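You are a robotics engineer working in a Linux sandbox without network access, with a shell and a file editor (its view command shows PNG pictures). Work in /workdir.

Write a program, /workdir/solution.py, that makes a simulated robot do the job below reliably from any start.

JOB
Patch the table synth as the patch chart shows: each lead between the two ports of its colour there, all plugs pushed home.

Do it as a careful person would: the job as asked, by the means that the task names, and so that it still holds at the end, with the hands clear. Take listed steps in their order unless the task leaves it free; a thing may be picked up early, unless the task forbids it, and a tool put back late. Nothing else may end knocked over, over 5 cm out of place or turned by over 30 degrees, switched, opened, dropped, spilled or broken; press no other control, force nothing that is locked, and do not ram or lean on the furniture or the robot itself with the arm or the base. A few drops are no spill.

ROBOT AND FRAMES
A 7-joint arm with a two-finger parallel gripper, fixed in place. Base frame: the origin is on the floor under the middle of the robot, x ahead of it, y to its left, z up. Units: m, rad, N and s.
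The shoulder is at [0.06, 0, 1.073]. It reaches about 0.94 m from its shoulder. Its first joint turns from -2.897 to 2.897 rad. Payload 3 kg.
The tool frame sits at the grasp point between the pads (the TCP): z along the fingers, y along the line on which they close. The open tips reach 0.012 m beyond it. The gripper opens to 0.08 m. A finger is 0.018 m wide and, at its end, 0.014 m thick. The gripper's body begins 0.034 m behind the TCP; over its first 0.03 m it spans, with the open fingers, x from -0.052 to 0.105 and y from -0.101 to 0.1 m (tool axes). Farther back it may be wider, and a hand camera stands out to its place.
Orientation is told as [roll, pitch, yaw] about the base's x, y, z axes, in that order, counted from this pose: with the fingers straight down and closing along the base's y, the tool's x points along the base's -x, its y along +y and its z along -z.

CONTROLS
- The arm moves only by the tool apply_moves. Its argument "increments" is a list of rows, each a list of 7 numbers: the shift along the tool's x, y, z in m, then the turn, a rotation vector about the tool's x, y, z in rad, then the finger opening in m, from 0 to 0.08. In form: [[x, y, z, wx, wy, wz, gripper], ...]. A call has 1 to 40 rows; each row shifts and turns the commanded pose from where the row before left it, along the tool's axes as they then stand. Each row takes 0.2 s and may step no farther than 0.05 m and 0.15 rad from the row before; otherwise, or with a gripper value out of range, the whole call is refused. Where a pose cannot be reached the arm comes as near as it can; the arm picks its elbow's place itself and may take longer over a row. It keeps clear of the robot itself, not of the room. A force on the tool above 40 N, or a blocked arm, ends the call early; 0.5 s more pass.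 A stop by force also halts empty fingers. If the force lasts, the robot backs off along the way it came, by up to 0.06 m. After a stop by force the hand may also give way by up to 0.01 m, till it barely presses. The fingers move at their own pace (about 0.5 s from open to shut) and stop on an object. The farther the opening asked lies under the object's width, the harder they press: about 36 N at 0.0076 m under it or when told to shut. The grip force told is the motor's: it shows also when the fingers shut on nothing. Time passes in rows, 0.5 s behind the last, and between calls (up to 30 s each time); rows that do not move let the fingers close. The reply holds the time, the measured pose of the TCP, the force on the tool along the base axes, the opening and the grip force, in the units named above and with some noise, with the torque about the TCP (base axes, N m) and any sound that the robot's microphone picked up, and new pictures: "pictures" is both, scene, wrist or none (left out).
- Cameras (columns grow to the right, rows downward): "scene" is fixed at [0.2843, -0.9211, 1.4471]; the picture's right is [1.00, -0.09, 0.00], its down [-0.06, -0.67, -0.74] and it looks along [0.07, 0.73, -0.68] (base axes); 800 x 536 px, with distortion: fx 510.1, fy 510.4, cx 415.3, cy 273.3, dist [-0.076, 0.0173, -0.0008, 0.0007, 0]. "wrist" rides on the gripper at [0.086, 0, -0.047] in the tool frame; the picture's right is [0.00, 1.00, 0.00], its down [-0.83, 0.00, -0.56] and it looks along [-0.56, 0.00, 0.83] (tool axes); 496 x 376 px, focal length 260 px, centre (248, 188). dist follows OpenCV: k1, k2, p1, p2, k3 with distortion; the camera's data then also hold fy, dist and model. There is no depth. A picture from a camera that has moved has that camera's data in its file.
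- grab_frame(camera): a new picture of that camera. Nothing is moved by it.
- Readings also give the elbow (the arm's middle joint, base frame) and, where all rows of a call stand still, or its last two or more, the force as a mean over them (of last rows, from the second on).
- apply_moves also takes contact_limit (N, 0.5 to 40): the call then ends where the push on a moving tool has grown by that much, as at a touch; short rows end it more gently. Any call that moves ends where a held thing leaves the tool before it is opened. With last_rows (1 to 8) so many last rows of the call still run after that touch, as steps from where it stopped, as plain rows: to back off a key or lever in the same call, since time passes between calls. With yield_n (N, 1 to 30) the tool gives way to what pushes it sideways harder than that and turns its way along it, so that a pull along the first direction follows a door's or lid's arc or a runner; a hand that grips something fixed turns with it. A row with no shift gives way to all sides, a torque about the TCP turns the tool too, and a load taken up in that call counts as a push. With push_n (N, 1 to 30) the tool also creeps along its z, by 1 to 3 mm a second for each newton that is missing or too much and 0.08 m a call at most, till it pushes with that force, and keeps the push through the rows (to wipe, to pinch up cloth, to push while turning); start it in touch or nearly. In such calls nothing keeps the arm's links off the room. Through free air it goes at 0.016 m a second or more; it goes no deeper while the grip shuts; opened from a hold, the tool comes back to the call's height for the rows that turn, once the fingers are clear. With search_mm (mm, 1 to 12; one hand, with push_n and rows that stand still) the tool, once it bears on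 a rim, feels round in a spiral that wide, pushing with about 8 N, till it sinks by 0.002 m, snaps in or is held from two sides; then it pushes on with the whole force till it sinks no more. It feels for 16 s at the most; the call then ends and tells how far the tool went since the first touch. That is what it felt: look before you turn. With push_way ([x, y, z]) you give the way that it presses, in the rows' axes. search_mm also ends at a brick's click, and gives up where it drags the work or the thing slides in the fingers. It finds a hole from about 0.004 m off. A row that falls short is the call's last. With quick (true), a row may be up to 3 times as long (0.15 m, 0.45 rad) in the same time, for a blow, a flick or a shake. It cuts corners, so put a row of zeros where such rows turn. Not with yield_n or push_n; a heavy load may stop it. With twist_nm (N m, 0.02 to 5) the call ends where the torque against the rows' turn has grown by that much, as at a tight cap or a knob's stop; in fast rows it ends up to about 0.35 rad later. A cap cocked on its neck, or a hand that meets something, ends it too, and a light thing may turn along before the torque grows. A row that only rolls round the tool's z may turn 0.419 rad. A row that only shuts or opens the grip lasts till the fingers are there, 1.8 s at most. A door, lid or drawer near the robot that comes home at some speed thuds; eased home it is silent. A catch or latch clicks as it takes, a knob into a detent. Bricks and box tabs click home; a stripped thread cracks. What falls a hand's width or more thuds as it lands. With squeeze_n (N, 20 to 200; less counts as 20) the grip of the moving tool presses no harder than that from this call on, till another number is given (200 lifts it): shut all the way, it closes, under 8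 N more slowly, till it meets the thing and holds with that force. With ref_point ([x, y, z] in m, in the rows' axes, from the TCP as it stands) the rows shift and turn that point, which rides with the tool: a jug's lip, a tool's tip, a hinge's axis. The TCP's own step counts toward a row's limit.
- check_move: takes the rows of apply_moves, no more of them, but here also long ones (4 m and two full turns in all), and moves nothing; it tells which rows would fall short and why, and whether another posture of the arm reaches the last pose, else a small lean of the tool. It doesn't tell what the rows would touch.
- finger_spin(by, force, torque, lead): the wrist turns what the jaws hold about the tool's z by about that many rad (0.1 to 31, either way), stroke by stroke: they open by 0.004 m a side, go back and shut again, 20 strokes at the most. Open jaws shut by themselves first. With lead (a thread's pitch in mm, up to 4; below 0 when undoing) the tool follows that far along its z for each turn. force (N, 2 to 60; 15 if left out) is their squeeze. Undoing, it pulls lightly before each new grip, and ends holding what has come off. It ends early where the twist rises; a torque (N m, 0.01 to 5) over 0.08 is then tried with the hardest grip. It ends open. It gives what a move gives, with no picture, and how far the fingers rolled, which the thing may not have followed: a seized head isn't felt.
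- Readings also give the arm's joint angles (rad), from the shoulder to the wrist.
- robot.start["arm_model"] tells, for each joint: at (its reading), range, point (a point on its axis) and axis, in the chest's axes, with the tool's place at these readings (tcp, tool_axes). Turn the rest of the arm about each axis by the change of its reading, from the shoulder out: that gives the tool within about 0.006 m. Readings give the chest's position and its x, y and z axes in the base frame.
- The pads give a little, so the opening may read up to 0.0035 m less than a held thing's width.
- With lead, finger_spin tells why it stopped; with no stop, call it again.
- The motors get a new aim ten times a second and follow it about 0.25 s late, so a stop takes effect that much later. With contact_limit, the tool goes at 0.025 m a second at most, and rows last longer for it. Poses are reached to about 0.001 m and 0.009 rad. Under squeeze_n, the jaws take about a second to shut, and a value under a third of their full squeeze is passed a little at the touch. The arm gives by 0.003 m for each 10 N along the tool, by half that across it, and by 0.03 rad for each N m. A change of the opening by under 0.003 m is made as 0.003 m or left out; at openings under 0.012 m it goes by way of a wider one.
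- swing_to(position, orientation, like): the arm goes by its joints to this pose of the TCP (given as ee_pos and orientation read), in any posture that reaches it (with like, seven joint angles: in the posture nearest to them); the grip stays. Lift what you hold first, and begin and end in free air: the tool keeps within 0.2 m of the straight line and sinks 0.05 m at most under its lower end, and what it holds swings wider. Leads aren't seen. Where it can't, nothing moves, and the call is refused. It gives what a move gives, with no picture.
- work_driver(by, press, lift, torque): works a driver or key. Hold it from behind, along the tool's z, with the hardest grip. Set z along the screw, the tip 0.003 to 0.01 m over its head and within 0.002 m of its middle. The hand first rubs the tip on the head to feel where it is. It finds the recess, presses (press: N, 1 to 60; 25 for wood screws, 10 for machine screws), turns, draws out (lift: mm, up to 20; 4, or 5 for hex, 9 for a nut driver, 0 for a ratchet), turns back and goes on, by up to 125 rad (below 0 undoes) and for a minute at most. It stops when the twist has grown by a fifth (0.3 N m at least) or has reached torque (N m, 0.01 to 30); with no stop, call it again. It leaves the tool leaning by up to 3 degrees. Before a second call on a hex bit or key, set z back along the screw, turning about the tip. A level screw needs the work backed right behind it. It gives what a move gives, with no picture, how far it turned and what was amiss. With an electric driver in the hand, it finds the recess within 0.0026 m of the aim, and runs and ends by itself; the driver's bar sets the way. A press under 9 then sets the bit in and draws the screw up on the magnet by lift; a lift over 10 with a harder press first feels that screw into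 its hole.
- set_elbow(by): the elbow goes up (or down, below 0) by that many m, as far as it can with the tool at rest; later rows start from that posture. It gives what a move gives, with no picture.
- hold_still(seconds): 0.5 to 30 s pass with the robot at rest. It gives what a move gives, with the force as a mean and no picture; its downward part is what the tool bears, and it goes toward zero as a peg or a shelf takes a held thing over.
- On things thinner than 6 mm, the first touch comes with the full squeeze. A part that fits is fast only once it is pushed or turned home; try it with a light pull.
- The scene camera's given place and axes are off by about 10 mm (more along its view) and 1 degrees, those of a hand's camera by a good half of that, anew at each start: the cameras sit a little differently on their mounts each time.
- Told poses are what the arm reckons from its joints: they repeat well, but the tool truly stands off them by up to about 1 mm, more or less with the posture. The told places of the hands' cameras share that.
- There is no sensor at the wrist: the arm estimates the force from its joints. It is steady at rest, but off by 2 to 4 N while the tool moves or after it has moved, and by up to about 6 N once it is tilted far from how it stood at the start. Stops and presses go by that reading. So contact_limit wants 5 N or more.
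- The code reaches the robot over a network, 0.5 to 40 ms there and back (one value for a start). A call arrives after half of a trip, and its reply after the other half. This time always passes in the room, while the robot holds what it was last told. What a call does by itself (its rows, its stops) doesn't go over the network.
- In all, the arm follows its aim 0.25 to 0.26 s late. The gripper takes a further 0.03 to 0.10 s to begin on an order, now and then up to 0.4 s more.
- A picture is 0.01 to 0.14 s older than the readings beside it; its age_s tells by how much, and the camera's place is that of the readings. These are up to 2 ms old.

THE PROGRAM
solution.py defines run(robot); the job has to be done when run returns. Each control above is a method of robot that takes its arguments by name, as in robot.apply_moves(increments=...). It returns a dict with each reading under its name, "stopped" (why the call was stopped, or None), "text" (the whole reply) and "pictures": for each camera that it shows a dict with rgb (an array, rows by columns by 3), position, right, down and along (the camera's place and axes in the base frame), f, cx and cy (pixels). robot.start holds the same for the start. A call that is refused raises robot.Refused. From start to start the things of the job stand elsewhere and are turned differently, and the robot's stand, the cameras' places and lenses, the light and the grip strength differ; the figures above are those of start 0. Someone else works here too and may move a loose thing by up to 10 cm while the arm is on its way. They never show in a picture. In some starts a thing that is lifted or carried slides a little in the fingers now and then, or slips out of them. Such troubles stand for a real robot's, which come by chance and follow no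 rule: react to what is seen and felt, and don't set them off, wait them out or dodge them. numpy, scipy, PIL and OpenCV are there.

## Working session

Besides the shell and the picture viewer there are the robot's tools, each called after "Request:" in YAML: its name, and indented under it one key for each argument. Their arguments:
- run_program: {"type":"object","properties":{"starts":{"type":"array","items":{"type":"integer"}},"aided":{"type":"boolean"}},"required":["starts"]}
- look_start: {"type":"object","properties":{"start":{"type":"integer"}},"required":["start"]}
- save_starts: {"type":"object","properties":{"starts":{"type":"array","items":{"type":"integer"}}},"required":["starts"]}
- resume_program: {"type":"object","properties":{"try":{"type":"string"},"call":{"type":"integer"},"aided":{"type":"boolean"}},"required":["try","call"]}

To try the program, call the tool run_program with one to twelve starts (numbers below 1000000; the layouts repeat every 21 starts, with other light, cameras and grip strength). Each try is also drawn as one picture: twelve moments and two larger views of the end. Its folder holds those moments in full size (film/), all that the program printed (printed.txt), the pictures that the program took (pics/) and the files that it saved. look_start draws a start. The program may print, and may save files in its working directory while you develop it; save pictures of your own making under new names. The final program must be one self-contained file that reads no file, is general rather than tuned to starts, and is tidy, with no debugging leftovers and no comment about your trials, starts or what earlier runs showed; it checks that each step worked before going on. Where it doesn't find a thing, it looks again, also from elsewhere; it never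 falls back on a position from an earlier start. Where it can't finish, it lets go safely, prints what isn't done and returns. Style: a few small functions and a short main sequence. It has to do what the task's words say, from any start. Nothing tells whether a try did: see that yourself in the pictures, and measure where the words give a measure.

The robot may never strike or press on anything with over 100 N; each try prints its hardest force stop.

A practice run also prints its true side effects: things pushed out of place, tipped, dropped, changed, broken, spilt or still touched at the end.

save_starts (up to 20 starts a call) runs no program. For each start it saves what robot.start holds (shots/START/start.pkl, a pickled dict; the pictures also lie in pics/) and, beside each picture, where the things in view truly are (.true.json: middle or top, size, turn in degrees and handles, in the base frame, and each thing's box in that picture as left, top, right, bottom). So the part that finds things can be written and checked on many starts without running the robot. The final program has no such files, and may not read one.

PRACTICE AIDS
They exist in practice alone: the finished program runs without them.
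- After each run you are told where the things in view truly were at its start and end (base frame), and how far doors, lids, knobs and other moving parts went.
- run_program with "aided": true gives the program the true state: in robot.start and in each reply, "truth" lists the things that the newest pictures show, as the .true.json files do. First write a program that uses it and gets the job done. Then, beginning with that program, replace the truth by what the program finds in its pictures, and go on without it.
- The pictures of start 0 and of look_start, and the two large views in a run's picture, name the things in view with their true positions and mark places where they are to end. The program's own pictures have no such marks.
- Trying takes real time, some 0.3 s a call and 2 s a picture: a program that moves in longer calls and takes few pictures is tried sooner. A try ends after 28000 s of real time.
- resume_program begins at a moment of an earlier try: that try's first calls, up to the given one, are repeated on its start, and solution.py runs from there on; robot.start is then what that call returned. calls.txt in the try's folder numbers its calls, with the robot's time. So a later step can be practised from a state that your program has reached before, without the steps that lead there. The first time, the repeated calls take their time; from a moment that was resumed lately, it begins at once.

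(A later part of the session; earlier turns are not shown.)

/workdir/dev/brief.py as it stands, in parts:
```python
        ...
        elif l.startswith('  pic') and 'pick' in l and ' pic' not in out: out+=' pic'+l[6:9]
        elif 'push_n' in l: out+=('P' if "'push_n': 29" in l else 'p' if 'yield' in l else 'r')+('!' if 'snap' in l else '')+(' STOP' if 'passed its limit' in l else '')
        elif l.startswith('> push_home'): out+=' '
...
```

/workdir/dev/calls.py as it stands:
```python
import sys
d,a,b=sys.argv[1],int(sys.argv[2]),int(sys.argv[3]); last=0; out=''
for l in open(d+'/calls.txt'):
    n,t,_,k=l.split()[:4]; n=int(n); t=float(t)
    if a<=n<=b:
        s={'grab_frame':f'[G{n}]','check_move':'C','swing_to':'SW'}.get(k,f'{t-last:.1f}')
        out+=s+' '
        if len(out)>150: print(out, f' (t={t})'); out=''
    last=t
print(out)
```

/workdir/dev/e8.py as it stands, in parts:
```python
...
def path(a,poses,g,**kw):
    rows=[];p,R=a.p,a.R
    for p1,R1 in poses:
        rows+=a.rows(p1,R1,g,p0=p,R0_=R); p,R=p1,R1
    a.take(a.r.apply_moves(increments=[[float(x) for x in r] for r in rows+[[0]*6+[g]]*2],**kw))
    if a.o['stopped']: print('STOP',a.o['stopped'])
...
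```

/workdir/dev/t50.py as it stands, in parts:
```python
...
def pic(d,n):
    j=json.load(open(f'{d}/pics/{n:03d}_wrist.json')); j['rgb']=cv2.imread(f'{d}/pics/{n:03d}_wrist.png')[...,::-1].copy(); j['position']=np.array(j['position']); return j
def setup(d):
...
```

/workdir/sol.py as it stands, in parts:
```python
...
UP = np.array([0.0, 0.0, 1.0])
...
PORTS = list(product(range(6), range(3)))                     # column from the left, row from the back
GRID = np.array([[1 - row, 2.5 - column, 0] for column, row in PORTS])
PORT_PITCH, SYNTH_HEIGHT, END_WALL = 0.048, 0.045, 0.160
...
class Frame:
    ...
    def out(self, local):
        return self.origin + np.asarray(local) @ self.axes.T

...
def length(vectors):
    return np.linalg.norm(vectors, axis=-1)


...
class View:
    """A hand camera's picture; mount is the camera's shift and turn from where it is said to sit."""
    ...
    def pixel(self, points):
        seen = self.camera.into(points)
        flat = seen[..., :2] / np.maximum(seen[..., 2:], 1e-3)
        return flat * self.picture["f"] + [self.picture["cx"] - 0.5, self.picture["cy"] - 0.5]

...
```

Request:
run_program:
  starts: [841,842,844,845,846,848,851,853,854,855,856,860]

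```text
start 841: the program ran to its end; ended at 1628 s after 668 calls; force stops 2, the hardest at 40 N; side effects: none; picture: runs/044_start841/film.png
truly, at the start (base frame, m): red lead middle [0.524, 0.446, 0.733]; red plug middle [0.513, 0.324, 0.737], turned 20.0 degrees; red plug middle [0.548, 0.326, 0.737], turned 18.0 degrees; yellow lead middle [0.381, -0.28, 0.733]; yellow plug middle [0.376, -0.157, 0.737], turned 166.0 degrees; yellow plug middle [0.412, -0.161, 0.737], turned 43.0 degrees; orange lead middle [0.351, 0.458, 0.733]; orange plug middle [0.354, 0.335, 0.737], turned 179.0 degrees; orange plug middle [0.389, 0.341, 0.737], turned 155.0 degrees; purple lead middle [0.605, -0.281, 0.733]; purple plug middle [0.549, -0.172, 0.737], turned -169.0 degrees; purple plug middle [0.583, -0.16, 0.737], turned 68.0 degrees; blue lead middle [0.59, 0.458, 0.733]; blue plug middle [0.606, 0.336, 0.737], turned 32.0 degrees; blue plug middle [0.641, 0.346, 0.737], turned -177.0 degrees; green lead middle [0.466, 0.442, 0.733]
truly, at the end (base frame, m): red lead middle [0.511, 0.217, 0.81]; red plug middle [0.538, 0.144, 0.781], turned -88.0 degrees; red plug middle [0.546, 0.191, 0.781], turned -77.0 degrees; yellow lead middle [0.541, 0.181, 0.834]; yellow plug middle [0.53, 0.097, 0.781], turned 139.0 degrees; yellow plug middle [0.491, 0.152, 0.781], turned 65.0 degrees; orange lead middle [0.513, 0.142, 0.822]; orange plug middle [0.521, 0.049, 0.781], turned -105.0 degrees; orange plug middle [0.443, 0.16, 0.781], turned -113.0 degrees; purple lead middle [0.526, 0.097, 0.811]; purple plug middle [0.499, 0.199, 0.781], turned -49.0 degrees; purple plug middle [0.465, 0.01, 0.781], turned -65.0 degrees; blue lead middle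 [0.544, 0.037, 0.81]; blue plug middle [0.482, 0.105, 0.781], turned 68.0 degrees; blue plug middle [0.513, 0.002, 0.781], turned 109.0 degrees; green lead middle [0.503, -0.034, 0.811]
All plugs are home.

start 842: the program ran to its end; ended at 1656 s after 678 calls; force stops 1, the hardest at 40 N; side effects: none; picture: runs/044_start842/film.png
truly, at the start (base frame, m): red lead middle [0.514, 0.464, 0.733]; red plug middle [0.512, 0.341, 0.737], turned 24.0 degrees; red plug middle [0.547, 0.346, 0.737], turned 22.0 degrees; yellow lead middle [0.356, -0.33, 0.733]; yellow plug middle [0.36, -0.207, 0.737], turned 162.0 degrees; yellow plug middle [0.395, -0.214, 0.737], turned 38.0 degrees; orange lead middle [0.372, 0.421, 0.733]; orange plug middle [0.365, 0.299, 0.737], turned 175.0 degrees; orange plug middle [0.401, 0.302, 0.737], turned 151.0 degrees; purple lead middle [0.539, -0.27, 0.733]; purple plug middle [0.589, -0.158, 0.737], turned 140.0 degrees; purple plug middle [0.619, -0.177, 0.737], turned 17.0 degrees; blue lead middle [0.619, 0.475, 0.733]; blue plug middle [0.593, 0.355, 0.737], turned 13.0 degrees; blue plug middle [0.629, 0.353, 0.737], turned 163.0 degrees; green lead middle [0.462, 0.435, 0.733]
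truly, at the end (base frame, m): red lead middle [0.563, 0.201, 0.81]; red plug middle [0.523, 0.188, 0.781], turned -141.0 degrees; red plug middle [0.518, 0.14, 0.781], turned -110.0 degrees; yellow lead middle [0.523, 0.177, 0.831]; yellow plug middle [0.513, 0.093, 0.781], turned 126.0 degrees; yellow plug middle [0.47, 0.145, 0.781], turned 52.0 degrees; orange lead middle [0.456, 0.057, 0.816]; orange plug middle [0.422, 0.15, 0.781], turned 114.0 degrees; orange plug middle [0.508, 0.045, 0.781], turned 96.0 degrees; purple lead middle [0.483, 0.072, 0.816]; purple plug middle [0.475, 0.193, 0.781], turned 78.0 degrees; purple plug middle [0.455, 0.002, 0.781], turned -69.0 degrees; blue lead middle [0.534, 0.035, 0.808]; blue plug middle [0.465, 0.098, 0.781], turned 68.0 degrees; blue plug middle [0.503, -0.003, 0.781], turned 95.0 degrees; green lead middle [0.512, -0.028, 0.833]
All plugs are home.

start 844: the program ran to its end; ended at 1631 s after 672 calls; force stops 1, the hardest at 40 N; side effects: none; picture: runs/044_start844/film.png
truly, at the start (base frame, m): red lead middle [0.242, 0.526, 0.733]; red plug middle [0.311, 0.424, 0.737], turned 58.0 degrees; red plug middle [0.337, 0.448, 0.737], turned 57.0 degrees; yellow lead middle [0.669, -0.143, 0.733]; yellow plug middle [0.579, -0.059, 0.737], turned -149.0 degrees; yellow plug middle [0.607, -0.037, 0.737], turned 88.0 degrees; orange lead middle [0.104, 0.371, 0.733]; orange plug middle [0.202, 0.298, 0.737], turned -125.0 degrees; orange plug middle [0.219, 0.329, 0.737], turned -131.0 degrees; purple lead middle [0.832, 0.015, 0.733]; purple plug middle [0.733, 0.089, 0.737], turned -143.0 degrees; purple plug middle [0.759, 0.115, 0.737], turned 94.0 degrees;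 blue lead middle [0.357, 0.637, 0.733]; blue plug middle [0.371, 0.515, 0.737], turned 31.0 degrees; blue plug middle [0.406, 0.524, 0.737], turned -178.0 degrees; green lead middle [0.201, 0.472, 0.733]
truly, at the end (base frame, m): red lead middle [0.443, 0.387, 0.81]; red plug middle [0.442, 0.357, 0.781], turned -101.0 degrees; red plug middle [0.469, 0.317, 0.781], turned -45.0 degrees; yellow lead middle [0.441, 0.346, 0.836]; yellow plug middle [0.496, 0.277, 0.781], turned 171.0 degrees; yellow plug middle [0.429, 0.29, 0.781], turned 125.0 degrees; orange lead middle [0.467, 0.29, 0.808]; orange plug middle [0.522, 0.237, 0.781], turned -66.0 degrees; orange plug middle [0.389, 0.263, 0.781], turned -70.0 degrees; purple lead middle [0.468, 0.233, 0.818]; purple plug middle [0.51, 0.171, 0.781], turned -49.0 degrees; purple plug middle [0.402, 0.33, 0.781], turned -84.0 degrees; blue lead middle [0.497, 0.173, 0.817]; blue plug middle [0.456, 0.25, 0.781], turned 65.0 degrees; blue plug middle [0.549, 0.198, 0.781], turned 128.0 degrees; green lead middle [0.536, 0.133, 0.806]
All plugs are home.

start 845: the program ran to its end; ended at 2167 s after 916 calls; force stops 0; side effects: none; picture: runs/044_start845/film.png
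truly, at the start (base frame, m): red lead middle [0.051, 0.727, 0.734]; red plug middle [0.111, 0.621, 0.737], turned 162.0 degrees; red plug middle [0.135, 0.639, 0.737], turned -86.0 degrees; yellow lead middle [0.483, 0.042, 0.733]; yellow plug middle [0.386, 0.118, 0.737], turned -145.0 degrees; yellow plug middle [0.413, 0.143, 0.737], turned 92.0 degrees; orange lead middle [-0.035, 0.592, 0.734]; orange plug middle [0.019, 0.481, 0.737], turned 35.0 degrees; orange plug middle [0.048, 0.502, 0.737], turned 36.0 degrees; purple lead middle [0.62, 0.194, 0.734]; purple plug middle [0.54, 0.291, 0.737], turned -145.0 degrees; purple plug middle [0.57, 0.302, 0.737], turned -147.0 degrees; blue lead middle [0.087, 0.734, 0.734]; blue plug middle [0.19, 0.667, 0.737], turned -117.0 degrees; blue plug middle [0.204, 0.7, 0.737], turned -114.0 degrees; green lead middle [-0.025, 0.634, 0.734]
truly, at the end (base frame, m): red lead middle [0.214, 0.446, 0.815]; red plug middle [0.247, 0.495, 0.781], turned -165.0 degrees; red plug middle [0.285, 0.466, 0.781], turned -47.0 degrees; yellow lead middle [0.352, 0.4, 0.828]; yellow plug middle [0.256, 0.428, 0.781], turned -80.0 degrees; yellow plug middle [0.323, 0.436, 0.781], turned -29.0 degrees; orange lead middle [0.322, 0.362, 0.82]; orange plug middle [0.226, 0.39, 0.781], turned 157.0 degrees; orange plug middle [0.361, 0.406, 0.781], turned 162.0 degrees; purple lead middle [0.32, 0.433, 0.812]; purple plug middle [0.218, 0.457, 0.781], turned 12.0 degrees; purple plug middle [0.369, 0.339, 0.781], turned -27.0 degrees; blue lead middle [0.375, 0.335, 0.812]; blue plug middle [0.399, 0.377, 0.781], turned 141.0 degrees; blue plug middle [0.294, 0.398, 0.781], turned 163.0 degrees; green lead middle [0.406,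 0.319, 0.813]
red: no plug lies free
green: there is no room for the fingers
red: no plug lies free
green: there is no room for the fingers
All plugs are home.

start 846: the program ran to its end; ended at 2675 s after 1116 calls; force stops 1, the hardest at 40 N; side effects: none; picture: runs/044_start846/film.png
truly, at the start (base frame, m): red lead middle [0.457, 0.108, 0.735]; red plug middle [0.468, -0.012, 0.737], turned -174.0 degrees; red plug middle [0.499, -0.009, 0.737], turned -167.0 degrees; yellow lead middle [0.318, -0.588, 0.733]; yellow plug middle [0.318, -0.465, 0.737], turned 164.0 degrees; yellow plug middle [0.353, -0.471, 0.737], turned 41.0 degrees; orange lead middle [0.365, 0.181, 0.734]; orange plug middle [0.309, 0.069, 0.737], turned 157.0 degrees; orange plug middle [0.344, 0.065, 0.737], turned 160.0 degrees; purple lead middle [0.456, -0.585, 0.734]; purple plug middle [0.5, -0.471, 0.737], turned 150.0 degrees; purple plug middle [0.533, -0.488, 0.737], turned 151.0 degrees; blue lead middle [0.544, 0.152, 0.733]; blue plug middle [0.558, 0.03, 0.737], turned 32.0 degrees; blue plug middle [0.593, 0.04, 0.737], turned -178.0 degrees; green lead middle [0.403, 0.135, 0.735]
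truly, at the end (base frame, m): red lead middle [0.443, -0.111, 0.804]; red plug middle [0.484, -0.169, 0.781], turned -90.0 degrees; red plug middle [0.486, -0.121, 0.781], turned -86.0 degrees; yellow lead middle [0.486, -0.134, 0.846]; yellow plug middle [0.481, -0.217, 0.781], turned 130.0 degrees; yellow plug middle [0.436, -0.166, 0.781], turned 52.0 degrees; orange lead middle [0.404, -0.202, 0.804]; orange plug middle [0.478, -0.265, 0.781], turned 93.0 degrees; orange plug middle [0.388, -0.163, 0.781], turned 111.0 degrees; purple lead middle [0.476, -0.216, 0.813]; purple plug middle [0.438, -0.118, 0.781], turned 5.0 degrees; purple plug middle [0.428, -0.31, 0.781], turned -73.0 degrees; blue lead middle [0.435, -0.311, 0.823]; blue plug middle [0.433, -0.214, 0.781], turned 39.0 degrees; blue plug middle [0.476, -0.312, 0.781], turned 77.0 degrees; green lead middle [0.468, -0.349, 0.814]
red: a plug slipped out at its port
green: there is no room for the fingers
orange: no plug lies free
orange: no plug lies free
orange: no plug lies free
orange: no plug lies free
orange: a plug does not stand in the fingers
All plugs are home.

start 848: the program ran to its end; ended at 1631 s after 669 calls; force stops 1, the hardest at 42 N; side effects: none; picture: runs/044_start848/film.png
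truly, at the start (base frame, m): red lead middle [0.544, 0.407, 0.733]; red plug middle [0.52, 0.287, 0.737], turned 13.0 degrees; red plug middle [0.556, 0.285, 0.737], turned 11.0 degrees; yellow lead middle [0.351, -0.331, 0.733]; yellow plug middle [0.374, -0.21, 0.737], turned 153.0 degrees; yellow plug middle [0.408, -0.222, 0.737], turned 30.0 degrees; orange lead middle [0.397, 0.4, 0.733]; orange plug middle [0.368, 0.281, 0.737], turned 164.0 degrees; orange plug middle [0.404, 0.277, 0.737], turned 140.0 degrees; purple lead middle [0.641, -0.298, 0.733]; purple plug middle [0.602, -0.182, 0.737], turned -178.0 degrees; purple plug middle [0.637, -0.175, 0.737], turned 59.0 degrees; blue lead middle [0.603, 0.433, 0.733]; blue plug middle [0.598, 0.31, 0.737], turned 22.0 degrees; blue plug middle [0.633, 0.314, 0.737], turned 172.0 degrees; green lead middle [0.471, 0.416, 0.733]
truly, at the end (base frame, m): red lead middle [0.559, 0.178, 0.804]; red plug middle [0.518, 0.167, 0.781], turned -135.0 degrees; red plug middle [0.518, 0.119, 0.781], turned -117.0 degrees; yellow lead middle [0.509, 0.159, 0.838]; yellow plug middle [0.517, 0.071, 0.781], turned 134.0 degrees; yellow plug middle [0.47, 0.119, 0.781], turned 89.0 degrees; orange lead middle [0.455, 0.027, 0.82]; orange plug middle [0.422, 0.12, 0.781], turned 90.0 degrees; orange plug middle [0.516, 0.023, 0.781], turned 93.0 degrees; purple lead middle [0.468, 0.05, 0.823]; purple plug middle [0.467, -0.024, 0.781], turned -89.0 degrees; purple plug middle [0.47, 0.168, 0.781], turned -120.0 degrees; blue lead middle [0.537, 0.045, 0.808]; blue plug middle [0.469, 0.072, 0.781], turned -27.0 degrees; blue plug middle [0.515, -0.025, 0.781], turned 96.0 degrees; green lead middle [0.458,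 -0.076, 0.816]
All plugs are home.

start 851: the program ran to its end; ended at 1662 s after 683 calls; force stops 0; side effects: none; picture: runs/044_start851/film.png
truly, at the start (base frame, m): red lead middle [0.241, 0.514, 0.733]; red plug middle [0.31, 0.412, 0.737], turned 59.0 degrees; red plug middle [0.337, 0.437, 0.737], turned 57.0 degrees; yellow lead middle [0.623, -0.106, 0.733]; yellow plug middle [0.549, -0.008, 0.737], turned -160.0 degrees; yellow plug middle [0.581, 0.009, 0.737], turned 78.0 degrees; orange lead middle [0.133, 0.388, 0.733]; orange plug middle [0.214, 0.295, 0.737], turned -141.0 degrees; orange plug middle [0.237, 0.323, 0.737], turned -165.0 degrees; purple lead middle [0.803, 0.06, 0.733]; purple plug middle [0.701, 0.129, 0.737], turned -140.0 degrees; purple plug middle [0.725, 0.156, 0.737], turned 97.0 degrees; blue lead middle [0.327, 0.602, 0.733]; blue plug middle [0.37, 0.487, 0.737], turned 45.0 degrees; blue plug middle [0.401, 0.505, 0.737], turned -164.0 degrees; green lead middle [0.176, 0.489, 0.733]
truly, at the end (base frame, m): red lead middle [0.329, 0.295, 0.8]; red plug middle [0.399, 0.269, 0.781], turned -56.0 degrees; red plug middle [0.368, 0.305, 0.781], turned 6.0 degrees; yellow lead middle [0.36, 0.285, 0.816]; yellow plug middle [0.363, 0.238, 0.781], turned 108.0 degrees; yellow plug middle [0.431, 0.233, 0.781], turned 14.0 degrees; orange lead middle [0.39, 0.25, 0.807]; orange plug middle [0.327, 0.206, 0.781], turned -66.0 degrees; orange plug middle [0.462, 0.196, 0.781], turned 32.0 degrees; purple lead middle [0.428, 0.216, 0.801]; purple plug middle [0.457, 0.129, 0.781], turned -26.0 degrees; purple plug middle [0.332, 0.274, 0.781], turned -75.0 degrees; blue lead middle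 [0.471, 0.128, 0.81]; blue plug middle [0.493, 0.16, 0.781], turned 152.0 degrees; blue plug middle [0.394, 0.201, 0.781], turned 174.0 degrees; green lead middle [0.516, 0.128, 0.824]
All plugs are home.

start 853: the program ran to its end; ended at 1949 s after 773 calls; force stops 1, the hardest at 40 N; side effects: none; picture: runs/044_start853/film.png
truly, at the start (base frame, m): red lead middle [0.476, 0.241, 0.735]; red plug middle [0.467, 0.12, 0.737], turned -178.0 degrees; red plug middle [0.501, 0.119, 0.737], turned -172.0 degrees; yellow lead middle [0.399, -0.491, 0.733]; yellow plug middle [0.322, -0.403, 0.737], turned 69.0 degrees; yellow plug middle [0.348, -0.374, 0.737], turned 45.0 degrees; orange lead middle [0.337, 0.275, 0.733]; orange plug middle [0.311, 0.155, 0.737], turned 165.0 degrees; orange plug middle [0.347, 0.152, 0.737], turned 141.0 degrees; purple lead middle [0.505, -0.516, 0.733]; purple plug middle [0.48, -0.395, 0.737], turned 175.0 degrees; purple plug middle [0.516, -0.393, 0.737], turned 52.0 degrees; blue lead middle [0.521, 0.231, 0.738]; blue plug middle [0.603, 0.138, 0.737], turned 38.0 degrees; blue plug middle [0.627, 0.184, 0.737], turned 71.0 degrees; green lead middle [0.406, 0.233, 0.733]
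truly, at the end (base frame, m): red lead middle [0.454, 0.027, 0.807]; red plug middle [0.417, 0.005, 0.781], turned -126.0 degrees; red plug middle [0.425, -0.042, 0.781], turned -80.0 degrees; yellow lead middle [0.394, -0.009, 0.807]; yellow plug middle [0.432, -0.09, 0.781], turned 143.0 degrees; yellow plug middle [0.377, -0.05, 0.781], turned 83.0 degrees; orange lead middle [0.363, -0.14, 0.818]; orange plug middle [0.33, -0.057, 0.781], turned 83.0 degrees; orange plug middle [0.439, -0.137, 0.781], turned 106.0 degrees; purple lead middle [0.374, -0.122, 0.812]; purple plug middle [0.399, -0.192, 0.781], turned -74.0 degrees; purple plug middle [0.37, -0.002, 0.783], turned -132.0 degrees; blue lead middle [0.462, -0.127, 0.808]; blue plug middle [0.447, -0.185, 0.781], turned 36.0 degrees; blue plug middle [0.384, -0.097, 0.781], turned 90.0 degrees; green lead middle [0.389, -0.232, 0.81]
blue: a plug does not stand in the fingers
blue: a plug does not stand in the fingers
All plugs are home.

start 854: the program ran to its end; ended at 1677 s after 705 calls; force stops 1, the hardest at 42 N; side effects: none; picture: runs/044_start854/film.png
truly, at the start (base frame, m): red lead middle [0.479, 0.152, 0.733]; red plug middle [0.458, 0.032, 0.737], turned 15.0 degrees; red plug middle [0.494, 0.03, 0.737], turned 13.0 degrees; yellow lead middle [0.376, -0.62, 0.733]; yellow plug middle [0.333, -0.505, 0.737], turned -179.0 degrees; yellow plug middle [0.368, -0.497, 0.737], turned 55.0 degrees; orange lead middle [0.282, 0.151, 0.733]; orange plug middle [0.302, 0.03, 0.737], turned -164.0 degrees; orange plug middle [0.337, 0.042, 0.737], turned -165.0 degrees; purple lead middle [0.54, -0.561, 0.736]; purple plug middle [0.533, -0.438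, 0.737], turned -175.0 degrees; purple plug middle [0.571, -0.447, 0.737], turned 162.0 degrees; blue lead middle [0.565, 0.134, 0.733]; blue plug middle [0.534, 0.015, 0.737], turned 10.0 degrees; blue plug middle [0.569, 0.011, 0.737], turned 160.0 degrees; green lead middle [0.422, 0.134, 0.733]
truly, at the end (base frame, m): red lead middle [0.456, -0.067, 0.811]; red plug middle [0.476, -0.135, 0.781], turned -71.0 degrees; red plug middle [0.474, -0.087, 0.781], turned -62.0 degrees; yellow lead middle [0.465, -0.095, 0.835]; yellow plug middle [0.478, -0.183, 0.781], turned 137.0 degrees; yellow plug middle [0.428, -0.137, 0.781], turned 79.0 degrees; orange lead middle [0.458, -0.167, 0.8]; orange plug middle [0.479, -0.231, 0.781], turned -111.0 degrees; orange plug middle [0.38, -0.138, 0.781], turned -114.0 degrees; purple lead middle [0.467, -0.199, 0.804]; purple plug middle [0.426, -0.089, 0.781], turned 136.0 degrees; purple plug middle [0.433, -0.281, 0.781], turned 114.0 degrees; blue lead middle [0.455, -0.173, 0.83]; blue plug middle [0.43, -0.185, 0.781], turned -100.0 degrees; blue plug middle [0.481, -0.279, 0.782], turned -62.0 degrees; green lead middle [0.475, -0.314, 0.809]
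All plugs are home.

start 855: the program ran to its end; ended at 1731 s after 734 calls; force stops 0; side effects: none; picture: runs/044_start855/film.png
truly, at the start (base frame, m): red lead middle [0.47, 0.236, 0.733]; red plug middle [0.464, 0.114, 0.737], turned 21.0 degrees; red plug middle [0.499, 0.117, 0.737], turned 19.0 degrees; yellow lead middle [0.316, -0.537, 0.733]; yellow plug middle [0.327, -0.415, 0.737], turned 159.0 degrees; yellow plug middle [0.361, -0.423, 0.737], turned 36.0 degrees; orange lead middle [0.31, 0.24, 0.733]; orange plug middle [0.303, 0.118, 0.737], turned 174.0 degrees; orange plug middle [0.339, 0.121, 0.737], turned 150.0 degrees; purple lead middle [0.483, -0.482, 0.734]; purple plug middle [0.518, -0.365, 0.737], turned 155.0 degrees; purple plug middle [0.552, -0.38, 0.737], turned 155.0 degrees; blue lead middle [0.555, 0.234, 0.733]; blue plug middle [0.537, 0.112, 0.737], turned 12.0 degrees; blue plug middle [0.573, 0.112, 0.737], turned 170.0 degrees; green lead middle [0.405, 0.234, 0.733]
truly, at the end (base frame, m): red lead middle [0.394, 0.003, 0.803]; red plug middle [0.441, -0.055, 0.781], turned -83.0 degrees; red plug middle [0.45, -0.008, 0.781], turned -56.0 degrees; yellow lead middle [0.462, -0.041, 0.812]; yellow plug middle [0.393, -0.046, 0.781], turned 60.0 degrees; yellow plug middle [0.431, -0.102, 0.781], turned 0.0 degrees; orange lead middle [0.422, -0.081, 0.8]; orange plug middle [0.422, -0.149, 0.781], turned -106.0 degrees; orange plug middle [0.346, -0.037, 0.792], turned -122.0 degrees; purple lead middle [0.419, -0.085, 0.816]; purple plug middle [0.366, -0.187, 0.781], turned 174.0 degrees; purple plug middle [0.403, 0.001, 0.781], turned 33.0 degrees; blue lead middle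 [0.442, -0.129, 0.803]; blue plug middle [0.413, -0.196, 0.781], turned -90.0 degrees; blue plug middle [0.384, -0.093, 0.781], turned -140.0 degrees; green lead middle [0.412, -0.229, 0.833]
Not done: orange at column 2, row 3

start 856: the program ran to its end; ended at 2322 s after 1009 calls; force stops 1, the hardest at 45 N; side effects: none; picture: runs/044_start856/film.png
truly, at the start (base frame, m): red lead middle [0.248, 0.501, 0.733]; red plug middle [0.319, 0.402, 0.737], turned 60.0 degrees; red plug middle [0.345, 0.427, 0.737], turned 58.0 degrees; yellow lead middle [0.695, -0.065, 0.734]; yellow plug middle [0.579, -0.035, 0.737], turned -113.0 degrees; yellow plug middle [0.586, -0.002, 0.737], turned -116.0 degrees; orange lead middle [0.118, 0.438, 0.733]; orange plug middle [0.179, 0.332, 0.737], turned -152.0 degrees; orange plug middle [0.207, 0.354, 0.737], turned -177.0 degrees; purple lead middle [0.816, -0.011, 0.733]; purple plug middle [0.718, 0.064, 0.737], turned -144.0 degrees; purple plug middle [0.744, 0.089, 0.737], turned 93.0 degrees; blue lead middle [0.33, 0.566, 0.733]; blue plug middle [0.41, 0.473, 0.737], turned 66.0 degrees; blue plug middle [0.434, 0.5, 0.737], turned -144.0 degrees; green lead middle [0.199, 0.453, 0.733]
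truly, at the end (base frame, m): red lead middle [0.359, 0.268, 0.806]; red plug middle [0.432, 0.248, 0.781], turned -65.0 degrees; red plug middle [0.405, 0.288, 0.781], turned -4.0 degrees; yellow lead middle [0.473, 0.24, 0.811]; yellow plug middle [0.459, 0.209, 0.781], turned -65.0 degrees; yellow plug middle [0.393, 0.221, 0.781], turned 98.0 degrees; orange lead middle [0.439, 0.127, 0.807]; orange plug middle [0.353, 0.194, 0.781], turned 2.0 degrees; orange plug middle [0.487, 0.169, 0.781], turned 149.0 degrees; purple lead middle [0.441, 0.165, 0.833]; purple plug middle [0.475, 0.103, 0.781], turned -12.0 degrees; purple plug middle [0.365, 0.26, 0.781], turned -89.0 degrees; blue lead middle [0.484, 0.191, 0.817]; blue plug middle [0.42, 0.182, 0.781], turned -2.0 degrees; blue plug middle [0.514, 0.13, 0.781], turned 141.0 degrees; green lead middle [0.526, 0.085, 0.847]
yellow: no plug lies free
yellow: no plug lies free
yellow: a plug does not go home
All plugs are home.

start 860: the program ran to its end; ended at 1705 s after 704 calls; force stops 1, the hardest at 40 N; side effects: none; picture: runs/044_start860/film.png
truly, at the start (base frame, m): red lead middle [0.116, 0.622, 0.733]; red plug middle [0.192, 0.526, 0.737], turned 62.0 degrees; red plug middle [0.216, 0.552, 0.737], turned 61.0 degrees; yellow lead middle [0.511, -0.05, 0.733]; yellow plug middle [0.448, 0.055, 0.737], turned 23.0 degrees; yellow plug middle [0.481, 0.069, 0.737], turned 23.0 degrees; orange lead middle [0.021, 0.516, 0.733]; orange plug middle [0.087, 0.413, 0.737], turned -149.0 degrees; orange plug middle [0.115, 0.437, 0.737], turned -173.0 degrees; purple lead middle [0.742, 0.185, 0.733]; purple plug middle [0.621, 0.207, 0.737], turned -117.0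 degrees; purple plug middle [0.632, 0.241, 0.737], turned 121.0 degrees; blue lead middle [0.154, 0.675, 0.733]; blue plug middle [0.242, 0.59, 0.737], turned 71.0 degrees; blue plug middle [0.263, 0.619, 0.737], turned -139.0 degrees; green lead middle [0.086, 0.558, 0.733]
truly, at the end (base frame, m): red lead middle [0.354, 0.46, 0.803]; red plug middle [0.316, 0.431, 0.781], turned -106.0 degrees; red plug middle [0.338, 0.389, 0.781], turned -68.0 degrees; yellow lead middle [0.299, 0.408, 0.811]; yellow plug middle [0.36, 0.346, 0.781], turned 162.0 degrees; yellow plug middle [0.295, 0.367, 0.781], turned 128.0 degrees; orange lead middle [0.333, 0.378, 0.815]; orange plug middle [0.382, 0.304, 0.781], turned -93.0 degrees; orange plug middle [0.253, 0.344, 0.781], turned -67.0 degrees; purple lead middle [0.346, 0.341, 0.805]; purple plug middle [0.362, 0.239, 0.781], turned -35.0 degrees; purple plug middle [0.273, 0.409, 0.781], turned -63.0 degrees; blue lead middle [0.39, 0.323, 0.814]; blue plug middle [0.404, 0.261, 0.791], turned 150.0 degrees; blue plug middle [0.317, 0.324, 0.781], turned -149.0 degrees; green lead middle [0.41, 0.253, 0.817]
blue: a plug slipped out at its port
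All plugs are home.
```

```bash
cd /workdir && cat > dev/port.py <<'E'
# port.py RUN col row [from] : close-ups of one port through a clean run
import sys; sys.path.insert(0,'dev')
from t50 import *
d='runs/'+sys.argv[1]; ns,panel,mount,white=setup(d); lo=int(sys.argv[4]) if len(sys.argv)>4 else 0
h=panel.out(GRID[PORTS.index((int(sys.argv[2]),int(sys.argv[3])))]*PORT_PITCH)
ims=[]
for n in ns:
    if n<lo: continue
    v=View(pic(d,n),mount); r=length(v.camera.origin-h); p=v.pixel(h+0.015*UP)
    if r<0.3 and 20<p[0]<476 and 20<p[1]<290:
        s=int(0.07*260/r); im=cv2.resize(cv2.getRectSubPix(v.rgb,(s,s),tuple(p)),(200,200),interpolation=cv2.INTER_CUBIC)[...,::-1].copy()
        for z in (0,0.034):
            q=(v.pixel(h+z*UP)-p)*200/s+100; cv2.circle(im,tuple(int(round(a)) for a in q),2,(255,0,255),-1)
        cv2.putText(im,str(n),(5,20),0,0.6,(255,0,255),2); ims.append(im)
ims=ims[:36]
while len(ims)%9: ims.append(ims[0]*0)
cv2.imwrite('v/a.png',np.vstack([np.hstack(ims[i:i+9]) for i in range(0,len(ims),9)]))
E
python3 dev/port.py 044_start860 4 0 150
```

```text
(no output)
```

View /workdir/v/a.png

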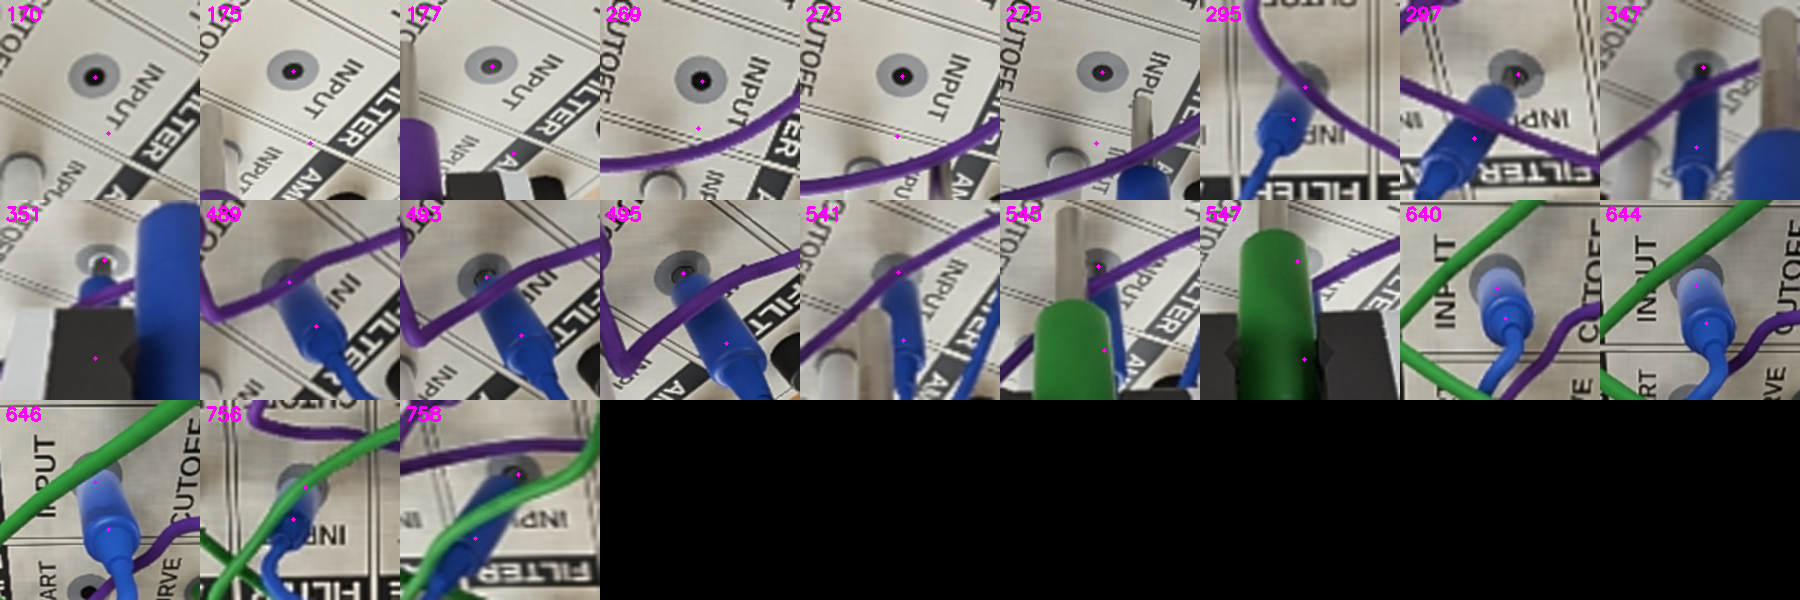

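```bash
cd /workdir && python3 dev/calls.py runs/044_start860 228 300; ls runs/044_start860/pics | grep png | sed 's/_wrist.png//g' | sort -n | awk '$1>260 && $1<350' | tr '\n' ' '; echo; grep -h -B2 -A3 "passed its limit" runs/03[256]*/log.txt runs/043*/log.txt | grep "F \[\|^--" | sed "s/'yield_n': 3/y/; s/'push_n': //" | cut -c1-170; python3 dev/port.py 044_start855 1 2 150
```

```text
6.9 2.9 4.7 3.0 [G232] 2.2 1.6 1.5 [G236] 1.4 [G238] 3.4 0.9 0.9 1.0 1.8 1.5 1.5 1.5 1.6 0.9 2.6 1.3 6.5 1.7 0.9 4.3 [G255] 2.8 [G257] 1.7 [G259] 4.4 [G261]   (t=638.1)
1.9 [G263] 12.8 [G265] 2.0 [G267] 9.2 SW 3.5 2.7 2.1 1.5 1.4 1.5 1.9 1.5 0.9 2.1 1.6 7.7 3.9 [G283] 2.0 [G285] C 2.3 [G288] 1.1 [G290] C 0.9 3.8 2.9 0.9   (t=715.7)
0.9 0.9 1.9 1.7 15.2 
269 273 275 293 295 297 299 301 304 306 323 325 328 330 347 
   151 {14.0, y} [0.3736, -0.0939, 0.8245] [0.019, -0.042, 1.068] F [-6.4, 3.8, 8.3] 0.0129  stopped in row 3: the force on the tool passed its limit at 44 N (the readi
   152 {14.0, y} [0.3707, -0.094, 0.8204] [0.004, -0.047, 1.065] F [0.1, 1.4, 2.5] 0.0129  None
   153 {21.5, y} [0.371, -0.0944, 0.8106] [-0.002, -0.049, 1.065] F [-1.2, -1.0, 17.0] 0.0129  None
   154 {29.0, y} [0.3712, -0.0945, 0.8064] [0.0, -0.054, 1.067] F [-3.8, 2.7, 6.5] 0.0129 snap stopped in row 5: the force on the tool passed its limit at 48 N (the readi
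   155 {} [0.3712, -0.0945, 0.8064] [0.0, -0.054, 1.067] F [-4.6, 2.5, 5.9] 0.0129  None
--
   484 {14.0, y} [0.377, -0.1765, 0.8192] [-0.007, -0.018, -1.56] F [-2.0, 2.6, 11.3] 0.0129  None
   485 {29.0, y} [0.3768, -0.1755, 0.8123] [-0.009, -0.03, -1.562] F [-2.7, -0.5, 16.6] 0.0129  None
   486 {29.0, y} [0.3766, -0.1757, 0.8067] [-0.007, -0.031, -1.56] F [-1.0, -0.2, 2.2] 0.0129 snap stopped in row 5: the force on the tool passed its limit at 67 N (the r
--
   570 {14.0, y} [0.328, -0.1294, 0.8173] [0.002, -0.015, -1.566] F [-2.8, 3.0, 7.6] 0.0129  None
   571 {26.6, y} [0.3279, -0.1289, 0.8084] [0.002, -0.017, -1.566] F [-1.4, 0.7, 17.3] 0.0129  None
   572 {29.0, y} [0.3279, -0.1289, 0.8027] [0.003, -0.021, -1.565] F [-4.4, 3.4, 7.1] 0.0129 snap stopped in row 5: the force on the tool passed its limit at 45 N (the re
--
   527 {14.0, y} [0.4991, 0.2726, 0.8199] [-0.005, 0.01, 2.164] F [0.0, -2.4, 9.4] 0.0126  None
   528 {28.4, y} [0.499, 0.2736, 0.8091] [-0.005, 0.008, 2.166] F [-1.9, -1.1, 20.1] 0.0126  None
   529 {29.0, y} [0.4986, 0.2733, 0.8074] [-0.007, 0.007, 2.168] F [1.4, -0.2, 5.4] 0.0126 snap stopped in row 3: the force on the tool passed its limit at 40 N (the read
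--
   552 {23.7, y} [0.5079, 0.1625, 0.8082] [0.009, -0.019, -0.824] F [-1.5, -2.4, 14.7] 0.0133  None
   553 {29.0, y} [0.5077, 0.1627, 0.8016] [0.012, -0.025, -0.822] F [-1.2, -1.3, 3.6] 0.0137 snap stopped in row 5: the force on the tool passed its limit at 40 N (the re
--
   271 {14.0, y} [0.3311, 0.2457, 0.8192] [0.005, 0.014, -0.696] F [-6.2, 2.1, 12.0] 0.0127  None
   272 {29.0, y} [0.3306, 0.2459, 0.8072] [0.003, 0.016, -0.696] F [-0.8, 0.1, 3.3] 0.0127 snap stopped in row 5: the force on the tool passed its limit at 40 N (the read
--
   358 {14.0, y} [0.3974, 0.1759, 0.8199] [0.004, 0.01, -0.82] F [-2.2, 1.3, 7.4] 0.0127  None
   359 {26.4, y} [0.3969, 0.1763, 0.8143] [-0.002, 0.003, -0.822] F [-2.7, 2.1, 12.2] 0.0127  None
   360 {29.0, y} [0.3968, 0.1762, 0.8071] [0.002, 0.0, -0.824] F [-2.8, -0.1, 2.2] 0.0127 snap stopped in row 5: the force on the tool passed its limit at 40 N (the readi
--
   572 {14.0, y} [0.339, 0.1692, 0.8259] [0.0, -0.007, 2.325] F [-2.1, -0.2, 8.4] 0.0124  None
   573 {27.4, y} [0.3398, 0.169, 0.824] [0.011, -0.018, 2.325] F [-2.5, -3.2, 6.0] 0.0124  stopped in row 3: the force on the tool passed its limit at 49 N (the readi
   574 {28.0} [0.3405, 0.1695, 0.8236] [0.023, -0.026, 2.403] F [-2.7, 0.6, -0.8] 0.0124  stopped in row 2: the force on the tool passed its limit at 44 N (the readi
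   575 {19.0, y} [0.3409, 0.1689, 0.8235] [0.026, -0.036, 2.407] F [-3.3, -0.7, 4.1] 0.0124  stopped in row 2: the force on the tool passed its limit at 49 N (the readi
   576 {28.0} [0.341, 0.1697, 0.8227] [0.038, -0.04, 2.452] F [-2.5, 3.5, -4.5] 0.0127  stopped in row 2: the force on the tool passed its limit at 53 N (the readi
   577 {19.0, y} [0.3409, 0.1689, 0.814] [0.028, -0.047, 2.45] F [-2.3, 1.2, 17.2] 0.0127  None
   578 {29.0, y} [0.3407, 0.1688, 0.8064] [0.025, -0.051, 2.45] F [-5.0, 1.2, 26.0] 0.0127 snap None
   579 {} [0.3406, 0.1688, 0.8065] [0.026, -0.045, 2.452] F [-1.1, 1.9, 5.8] 0.0127  None
--
   269 {14.0, y} [0.2885, 0.4016, 0.816] [-0.004, -0.047, -0.379] F [-1.4, -2.6, 12.6] 0.0134  None
   270 {29.0, y} [0.2885, 0.4009, 0.8048] [0.0, -0.049, -0.381] F [0.5, -3.0, 21.1] 0.0134  None
   271 {29.0, y} [0.2883, 0.401, 0.8045] [0.0, -0.056, -0.379] F [-0.5, -3.3, 5.5] 0.0134  stopped in row 5: the force on the tool passed its limit at 51 N (the readi
   272 {28.0} [0.2889, 0.4009, 0.8038] [0.005, -0.059, -0.382] F [-3.2, -8.6, 29.2] 0.0134  None
   273 {29.0, y} [0.2885, 0.4008, 0.8038] [0.012, -0.063, -0.38] F [0.1, -2.2, 28.6] 0.0134  None
--
   691 {14.0, y} [0.2583, 0.4235, 0.8163] [0.0, -0.014, 1.941] F [-0.9, -1.6, 11.1] 0.0134  None
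   692 {29.0, y} [0.2579, 0.4234, 0.8075] [-0.005, -0.019, 1.939] F [0.3, 1.9, 17.0] 0.0134  None
   693 {29.0, y} [0.2578, 0.4233, 0.8014] [-0.005, -0.019, 1.939] F [-0.2, -1.7, 2.8] 0.0134 snap stopped in row 5: the force on the tool passed its limit at 40 N (the re
--
   778 {14.0, y} [0.2887, 0.4624, 0.8138] [0.0, -0.052, 2.21] F [-2.4, 1.6, 9.8] 0.0134  None
   779 {28.8, y} [0.2881, 0.4625, 0.8031] [-0.002, -0.054, 2.208] F [-1.0, -0.2, 17.4] 0.0134  None
   780 {29.0, y} [0.2879, 0.4628, 0.8015] [0.007, -0.049, 2.206] F [0.0, 0.5, 1.2] 0.0134 snap stopped in row 3: the force on the tool passed its limit at 40 N (the readi
--
   99 {24.2, y} [0.5771, 0.0077, 0.81] [0.005, -0.028, -1.416] F [0.7, 3.3, 12.2] 0.0132  None
   100 {29.0, y} [0.5769, 0.0078, 0.8015] [0.0, -0.032, -1.417] F [1.3, 2.0, 1.7] 0.0134 snap stopped in row 5: the force on the tool passed its limit at 40 N (the readi
--
   79 {'squeeze_n': 20} [0.4671, -0.1928, 0.7444] [0.002, 0.346, 2.012] F [1.8, 0.0, -0.1] 0.0132  stopped in row 1: the force on the tool passed its limit at 40 N (the r
--
   231 {14.0, y} [0.5118, 0.0079, 0.818] [-0.002, -0.017, -1.416] F [0.6, 1.1, 11.8] 0.0129  None
   232 {29.0, y} [0.5112, 0.0081, 0.8087] [0.003, -0.017, -1.414] F [-0.1, 2.7, 16.8] 0.0129  None
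   233 {29.0, y} [0.5113, 0.0083, 0.8062] [0.0, -0.019, -1.414] F [-0.8, -1.0, 0.7] 0.0129 snap stopped in row 2: the force on the tool passed its limit at 40 N (the read
--
   536 {14.0, y} [0.5134, 0.088, 0.8191] [0.002, -0.018, 1.466] F [-2.8, -0.2, 11.6] 0.0132  None
   537 {29.0, y} [0.5127, 0.0886, 0.8101] [-0.002, -0.018, 1.468] F [-1.6, -0.7, 17.7] 0.0133  None
   538 {29.0, y} [0.5126, 0.0882, 0.8009] [0.0, -0.018, 1.466] F [1.0, 1.7, 3.2] 0.0134 snap stopped in row 5: the force on the tool passed its limit at 40 N (the readi
--
   661 {14.0, y} [0.3892, -0.1566, 0.8191] [0.002, -0.024, -1.625] F [-2.3, 1.6, 8.4] 0.0129  None
   662 {27.4, y} [0.3888, -0.1562, 0.8094] [0.003, -0.026, -1.625] F [-2.2, 0.6, 13.4] 0.0129  None
   663 {29.0, y} [0.3886, -0.1561, 0.8071] [0.003, -0.026, -1.625] F [-1.7, 1.0, 1.9] 0.0129 snap stopped in row 3: the force on the tool passed its limit at 40 N (the re
--
   184 {14.0, y} [0.328, 0.2774, 0.8133] [0.002, 0.029, -0.626] F [0.6, -1.5, 8.6] 0.0133  None
   185 {27.6, y} [0.3287, 0.277, 0.8016] [0.0, 0.031, -0.625] F [0.1, 0.5, 2.5] 0.0136 snap stopped in row 5: the force on the tool passed its limit at 40 N (the readi
--
   241 {14.0} [0.4616, 0.1029, 0.8313] [0.002, 0.005, -0.281] F [-16.3, 2.6, 16.7] 0.0124  None
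   242 {14.0, y} [0.4609, 0.1029, 0.8307] [0.002, 0.003, -0.285] F [-3.9, 0.1, 13.3] 0.0124  None
   243 {14.0} [0.4541, 0.1042, 0.8229] [-0.007, -0.035, -0.279] F [-1.8, -0.5, -0.3] 0.0004  stopped in row 5: the force on the tool passed its limit at 50 N (the readi
--
   374 {14.0, y} [0.3362, 0.1715, 0.8233] [0.004, 0.11, -0.815] F [-0.9, -3.8, 10.5] 0.0127  None
   375 {29.0, y} [0.3365, 0.1707, 0.8132] [0.002, 0.112, -0.815] F [-2.6, -5.5, 18.2] 0.0127  None
   376 {29.0, y} [0.3365, 0.1702, 0.8065] [0.005, 0.112, -0.813] F [-1.8, 1.0, 0.8] 0.0127 snap stopped in row 5: the force on the tool passed its limit at 47 N (the read
--
   281 {29.0, y} [0.4352, -0.266, 0.8049] [0.008, 0.005, -1.634] F [-1.2, 0.5, 29.8] 0.0133  None
   282 {28.0} [0.4345, -0.2664, 0.8018] [0.014, 0.006, -1.401] F [0.6, 1.4, 0.7] 0.0133 snap stopped in row 5: the force on the tool passed its limit at 41 N (the readi
--
   463 {29.0, y} [0.49, -0.171, 0.805] [0.007, 0.005, -1.703] F [-1.5, 3.9, 29.4] 0.0131  None
   464 {28.0} [0.4902, -0.1711, 0.8016] [0.005, 0.005, -1.796] F [0.9, 2.3, 1.9] 0.0131 snap stopped in row 11: the force on the tool passed its limit at 40 N (the read
--
   248 {14.0, y} [0.3259, -0.2747, 0.8215] [-0.003, -0.023, -0.966] F [-2.0, 1.7, 8.6] 0.0129  None
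   249 {27.6, y} [0.326, -0.2748, 0.819] [-0.002, -0.027, -0.965] F [-2.1, 1.2, 2.8] 0.0129  stopped in row 4: the force on the tool passed its limit at 40 N (the readi
   250 {28.0} [0.3271, -0.2754, 0.8023] [0.0, -0.04, -1.068] F [-1.7, 0.9, 3.6] 0.0132 snap stopped in row 18: the force on the tool passed its limit at 40 N (the read
--
   571 {14.0, y} [0.3299, -0.1292, 0.8257] [-0.007, -0.019, -1.559] F [-2.1, 0.3, 3.8] 0.013  stopped in row 3: the force on the tool passed its limit at 41 N (the readi
   572 {14.0, y} [0.3292, -0.1284, 0.8232] [-0.002, -0.02, -1.559] F [1.0, 3.0, 6.3] 0.0129  None
   573 {25.3, y} [0.3283, -0.128, 0.8135] [0.002, -0.024, -1.559] F [2.1, 0.2, 14.6] 0.0131  None
   574 {29.0, y} [0.3281, -0.128, 0.8036] [0.005, -0.026, -1.559] F [-0.3, 0.7, 25.1] 0.0131 snap None
--
   153 {14.0, y} [0.4643, 0.061, 0.8208] [-0.002, -0.002, -1.281] F [-1.3, 3.1, 9.9] 0.013  None
   154 {28.9, y} [0.4642, 0.0617, 0.8134] [-0.003, -0.014, -1.283] F [-2.8, 1.4, 15.2] 0.013  None
   155 {29.0, y} [0.4642, 0.0618, 0.8071] [-0.007, -0.017, -1.283] F [-2.1, 0.8, 2.1] 0.013 snap stopped in row 4: the force on the tool passed its limit at 40 N (the rea
--
   250 {14.0, y} [0.4314, -0.2268, 0.819] [-0.002, -0.005, -1.468] F [-1.3, 0.7, 11.5] 0.0129  None
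   251 {29.0, y} [0.431, -0.2265, 0.8113] [0.002, -0.009, -1.466] F [-1.2, 0.8, 17.4] 0.0129  None
   252 {29.0, y} [0.4311, -0.2263, 0.8067] [0.002, -0.011, -1.466] F [0.8, 0.9, 4.5] 0.0129 snap stopped in row 4: the force on the tool passed its limit at 40 N (the rea
--
   67 {14.0, y} [0.4402, -0.0631, 0.8184] [-0.007, -0.101, 1.442] F [1.1, -2.3, 2.5] 0.0128  None
   68 {21.5, y} [0.4399, -0.0634, 0.8102] [-0.007, -0.101, 1.442] F [0.4, -3.3, 10.5] 0.0128  None
   69 {29.0, y} [0.4396, -0.0635, 0.8056] [-0.007, -0.103, 1.442] F [0.9, -0.3, 1.0] 0.0128 snap stopped in row 3: the force on the tool passed its limit at 40 N (the rea
--
   221 {'contact_limit': 7} [0.3374, 0.1365, 0.745] [0.005, 0.349, 1.648] F [0.4, -0.1, -2.6] 0.0231  stopped in row 6: the force on the tool passed its limit at 40 N (th
--
   423 {14.0, y} [0.3985, -0.0034, 0.8205] [0.0, -0.036, 0.766] F [-1.7, -2.6, 10.7] 0.0128  None
   424 {29.0, y} [0.3984, -0.0039, 0.8194] [0.0, -0.038, 0.768] F [-0.7, -0.7, -0.3] 0.0128  stopped in row 2: the force on the tool passed its limit at 40 N (the readi
   425 {28.0} [0.3984, -0.0037, 0.8092] [0.0, -0.042, 0.77] F [-8.9, -0.7, 23.9] 0.013  None
   426 {29.0, y} [0.3978, -0.004, 0.8051] [-0.007, -0.047, 0.771] F [-1.5, 2.0, 27.6] 0.013 snap None
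--
   149 {14.0, y} [0.4379, -0.1615, 0.8192] [0.009, -0.019, 1.298] F [-3.3, 1.2, 12.2] 0.0125  None
   150 {29.0, y} [0.4374, -0.1615, 0.8107] [0.001, -0.021, 1.299] F [-2.3, 0.4, 17.6] 0.0125  None
   151 {29.0, y} [0.4374, -0.1617, 0.8077] [0.0, -0.021, 1.299] F [-1.7, 1.2, 2.7] 0.0125 snap stopped in row 3: the force on the tool passed its limit at 50 N (the readi
--
   672 {21.6, y} [0.4009, -0.2855, 0.8096] [0.002, 0.01, -1.852] F [0.2, 1.7, 10.3] 0.0125  None
   673 {29.0, y} [0.4008, -0.2855, 0.8074] [0.003, 0.009, -1.852] F [0.3, 0.2, 0.1] 0.0125 snap stopped in row 2: the force on the tool passed its limit at 55 N (the read
```

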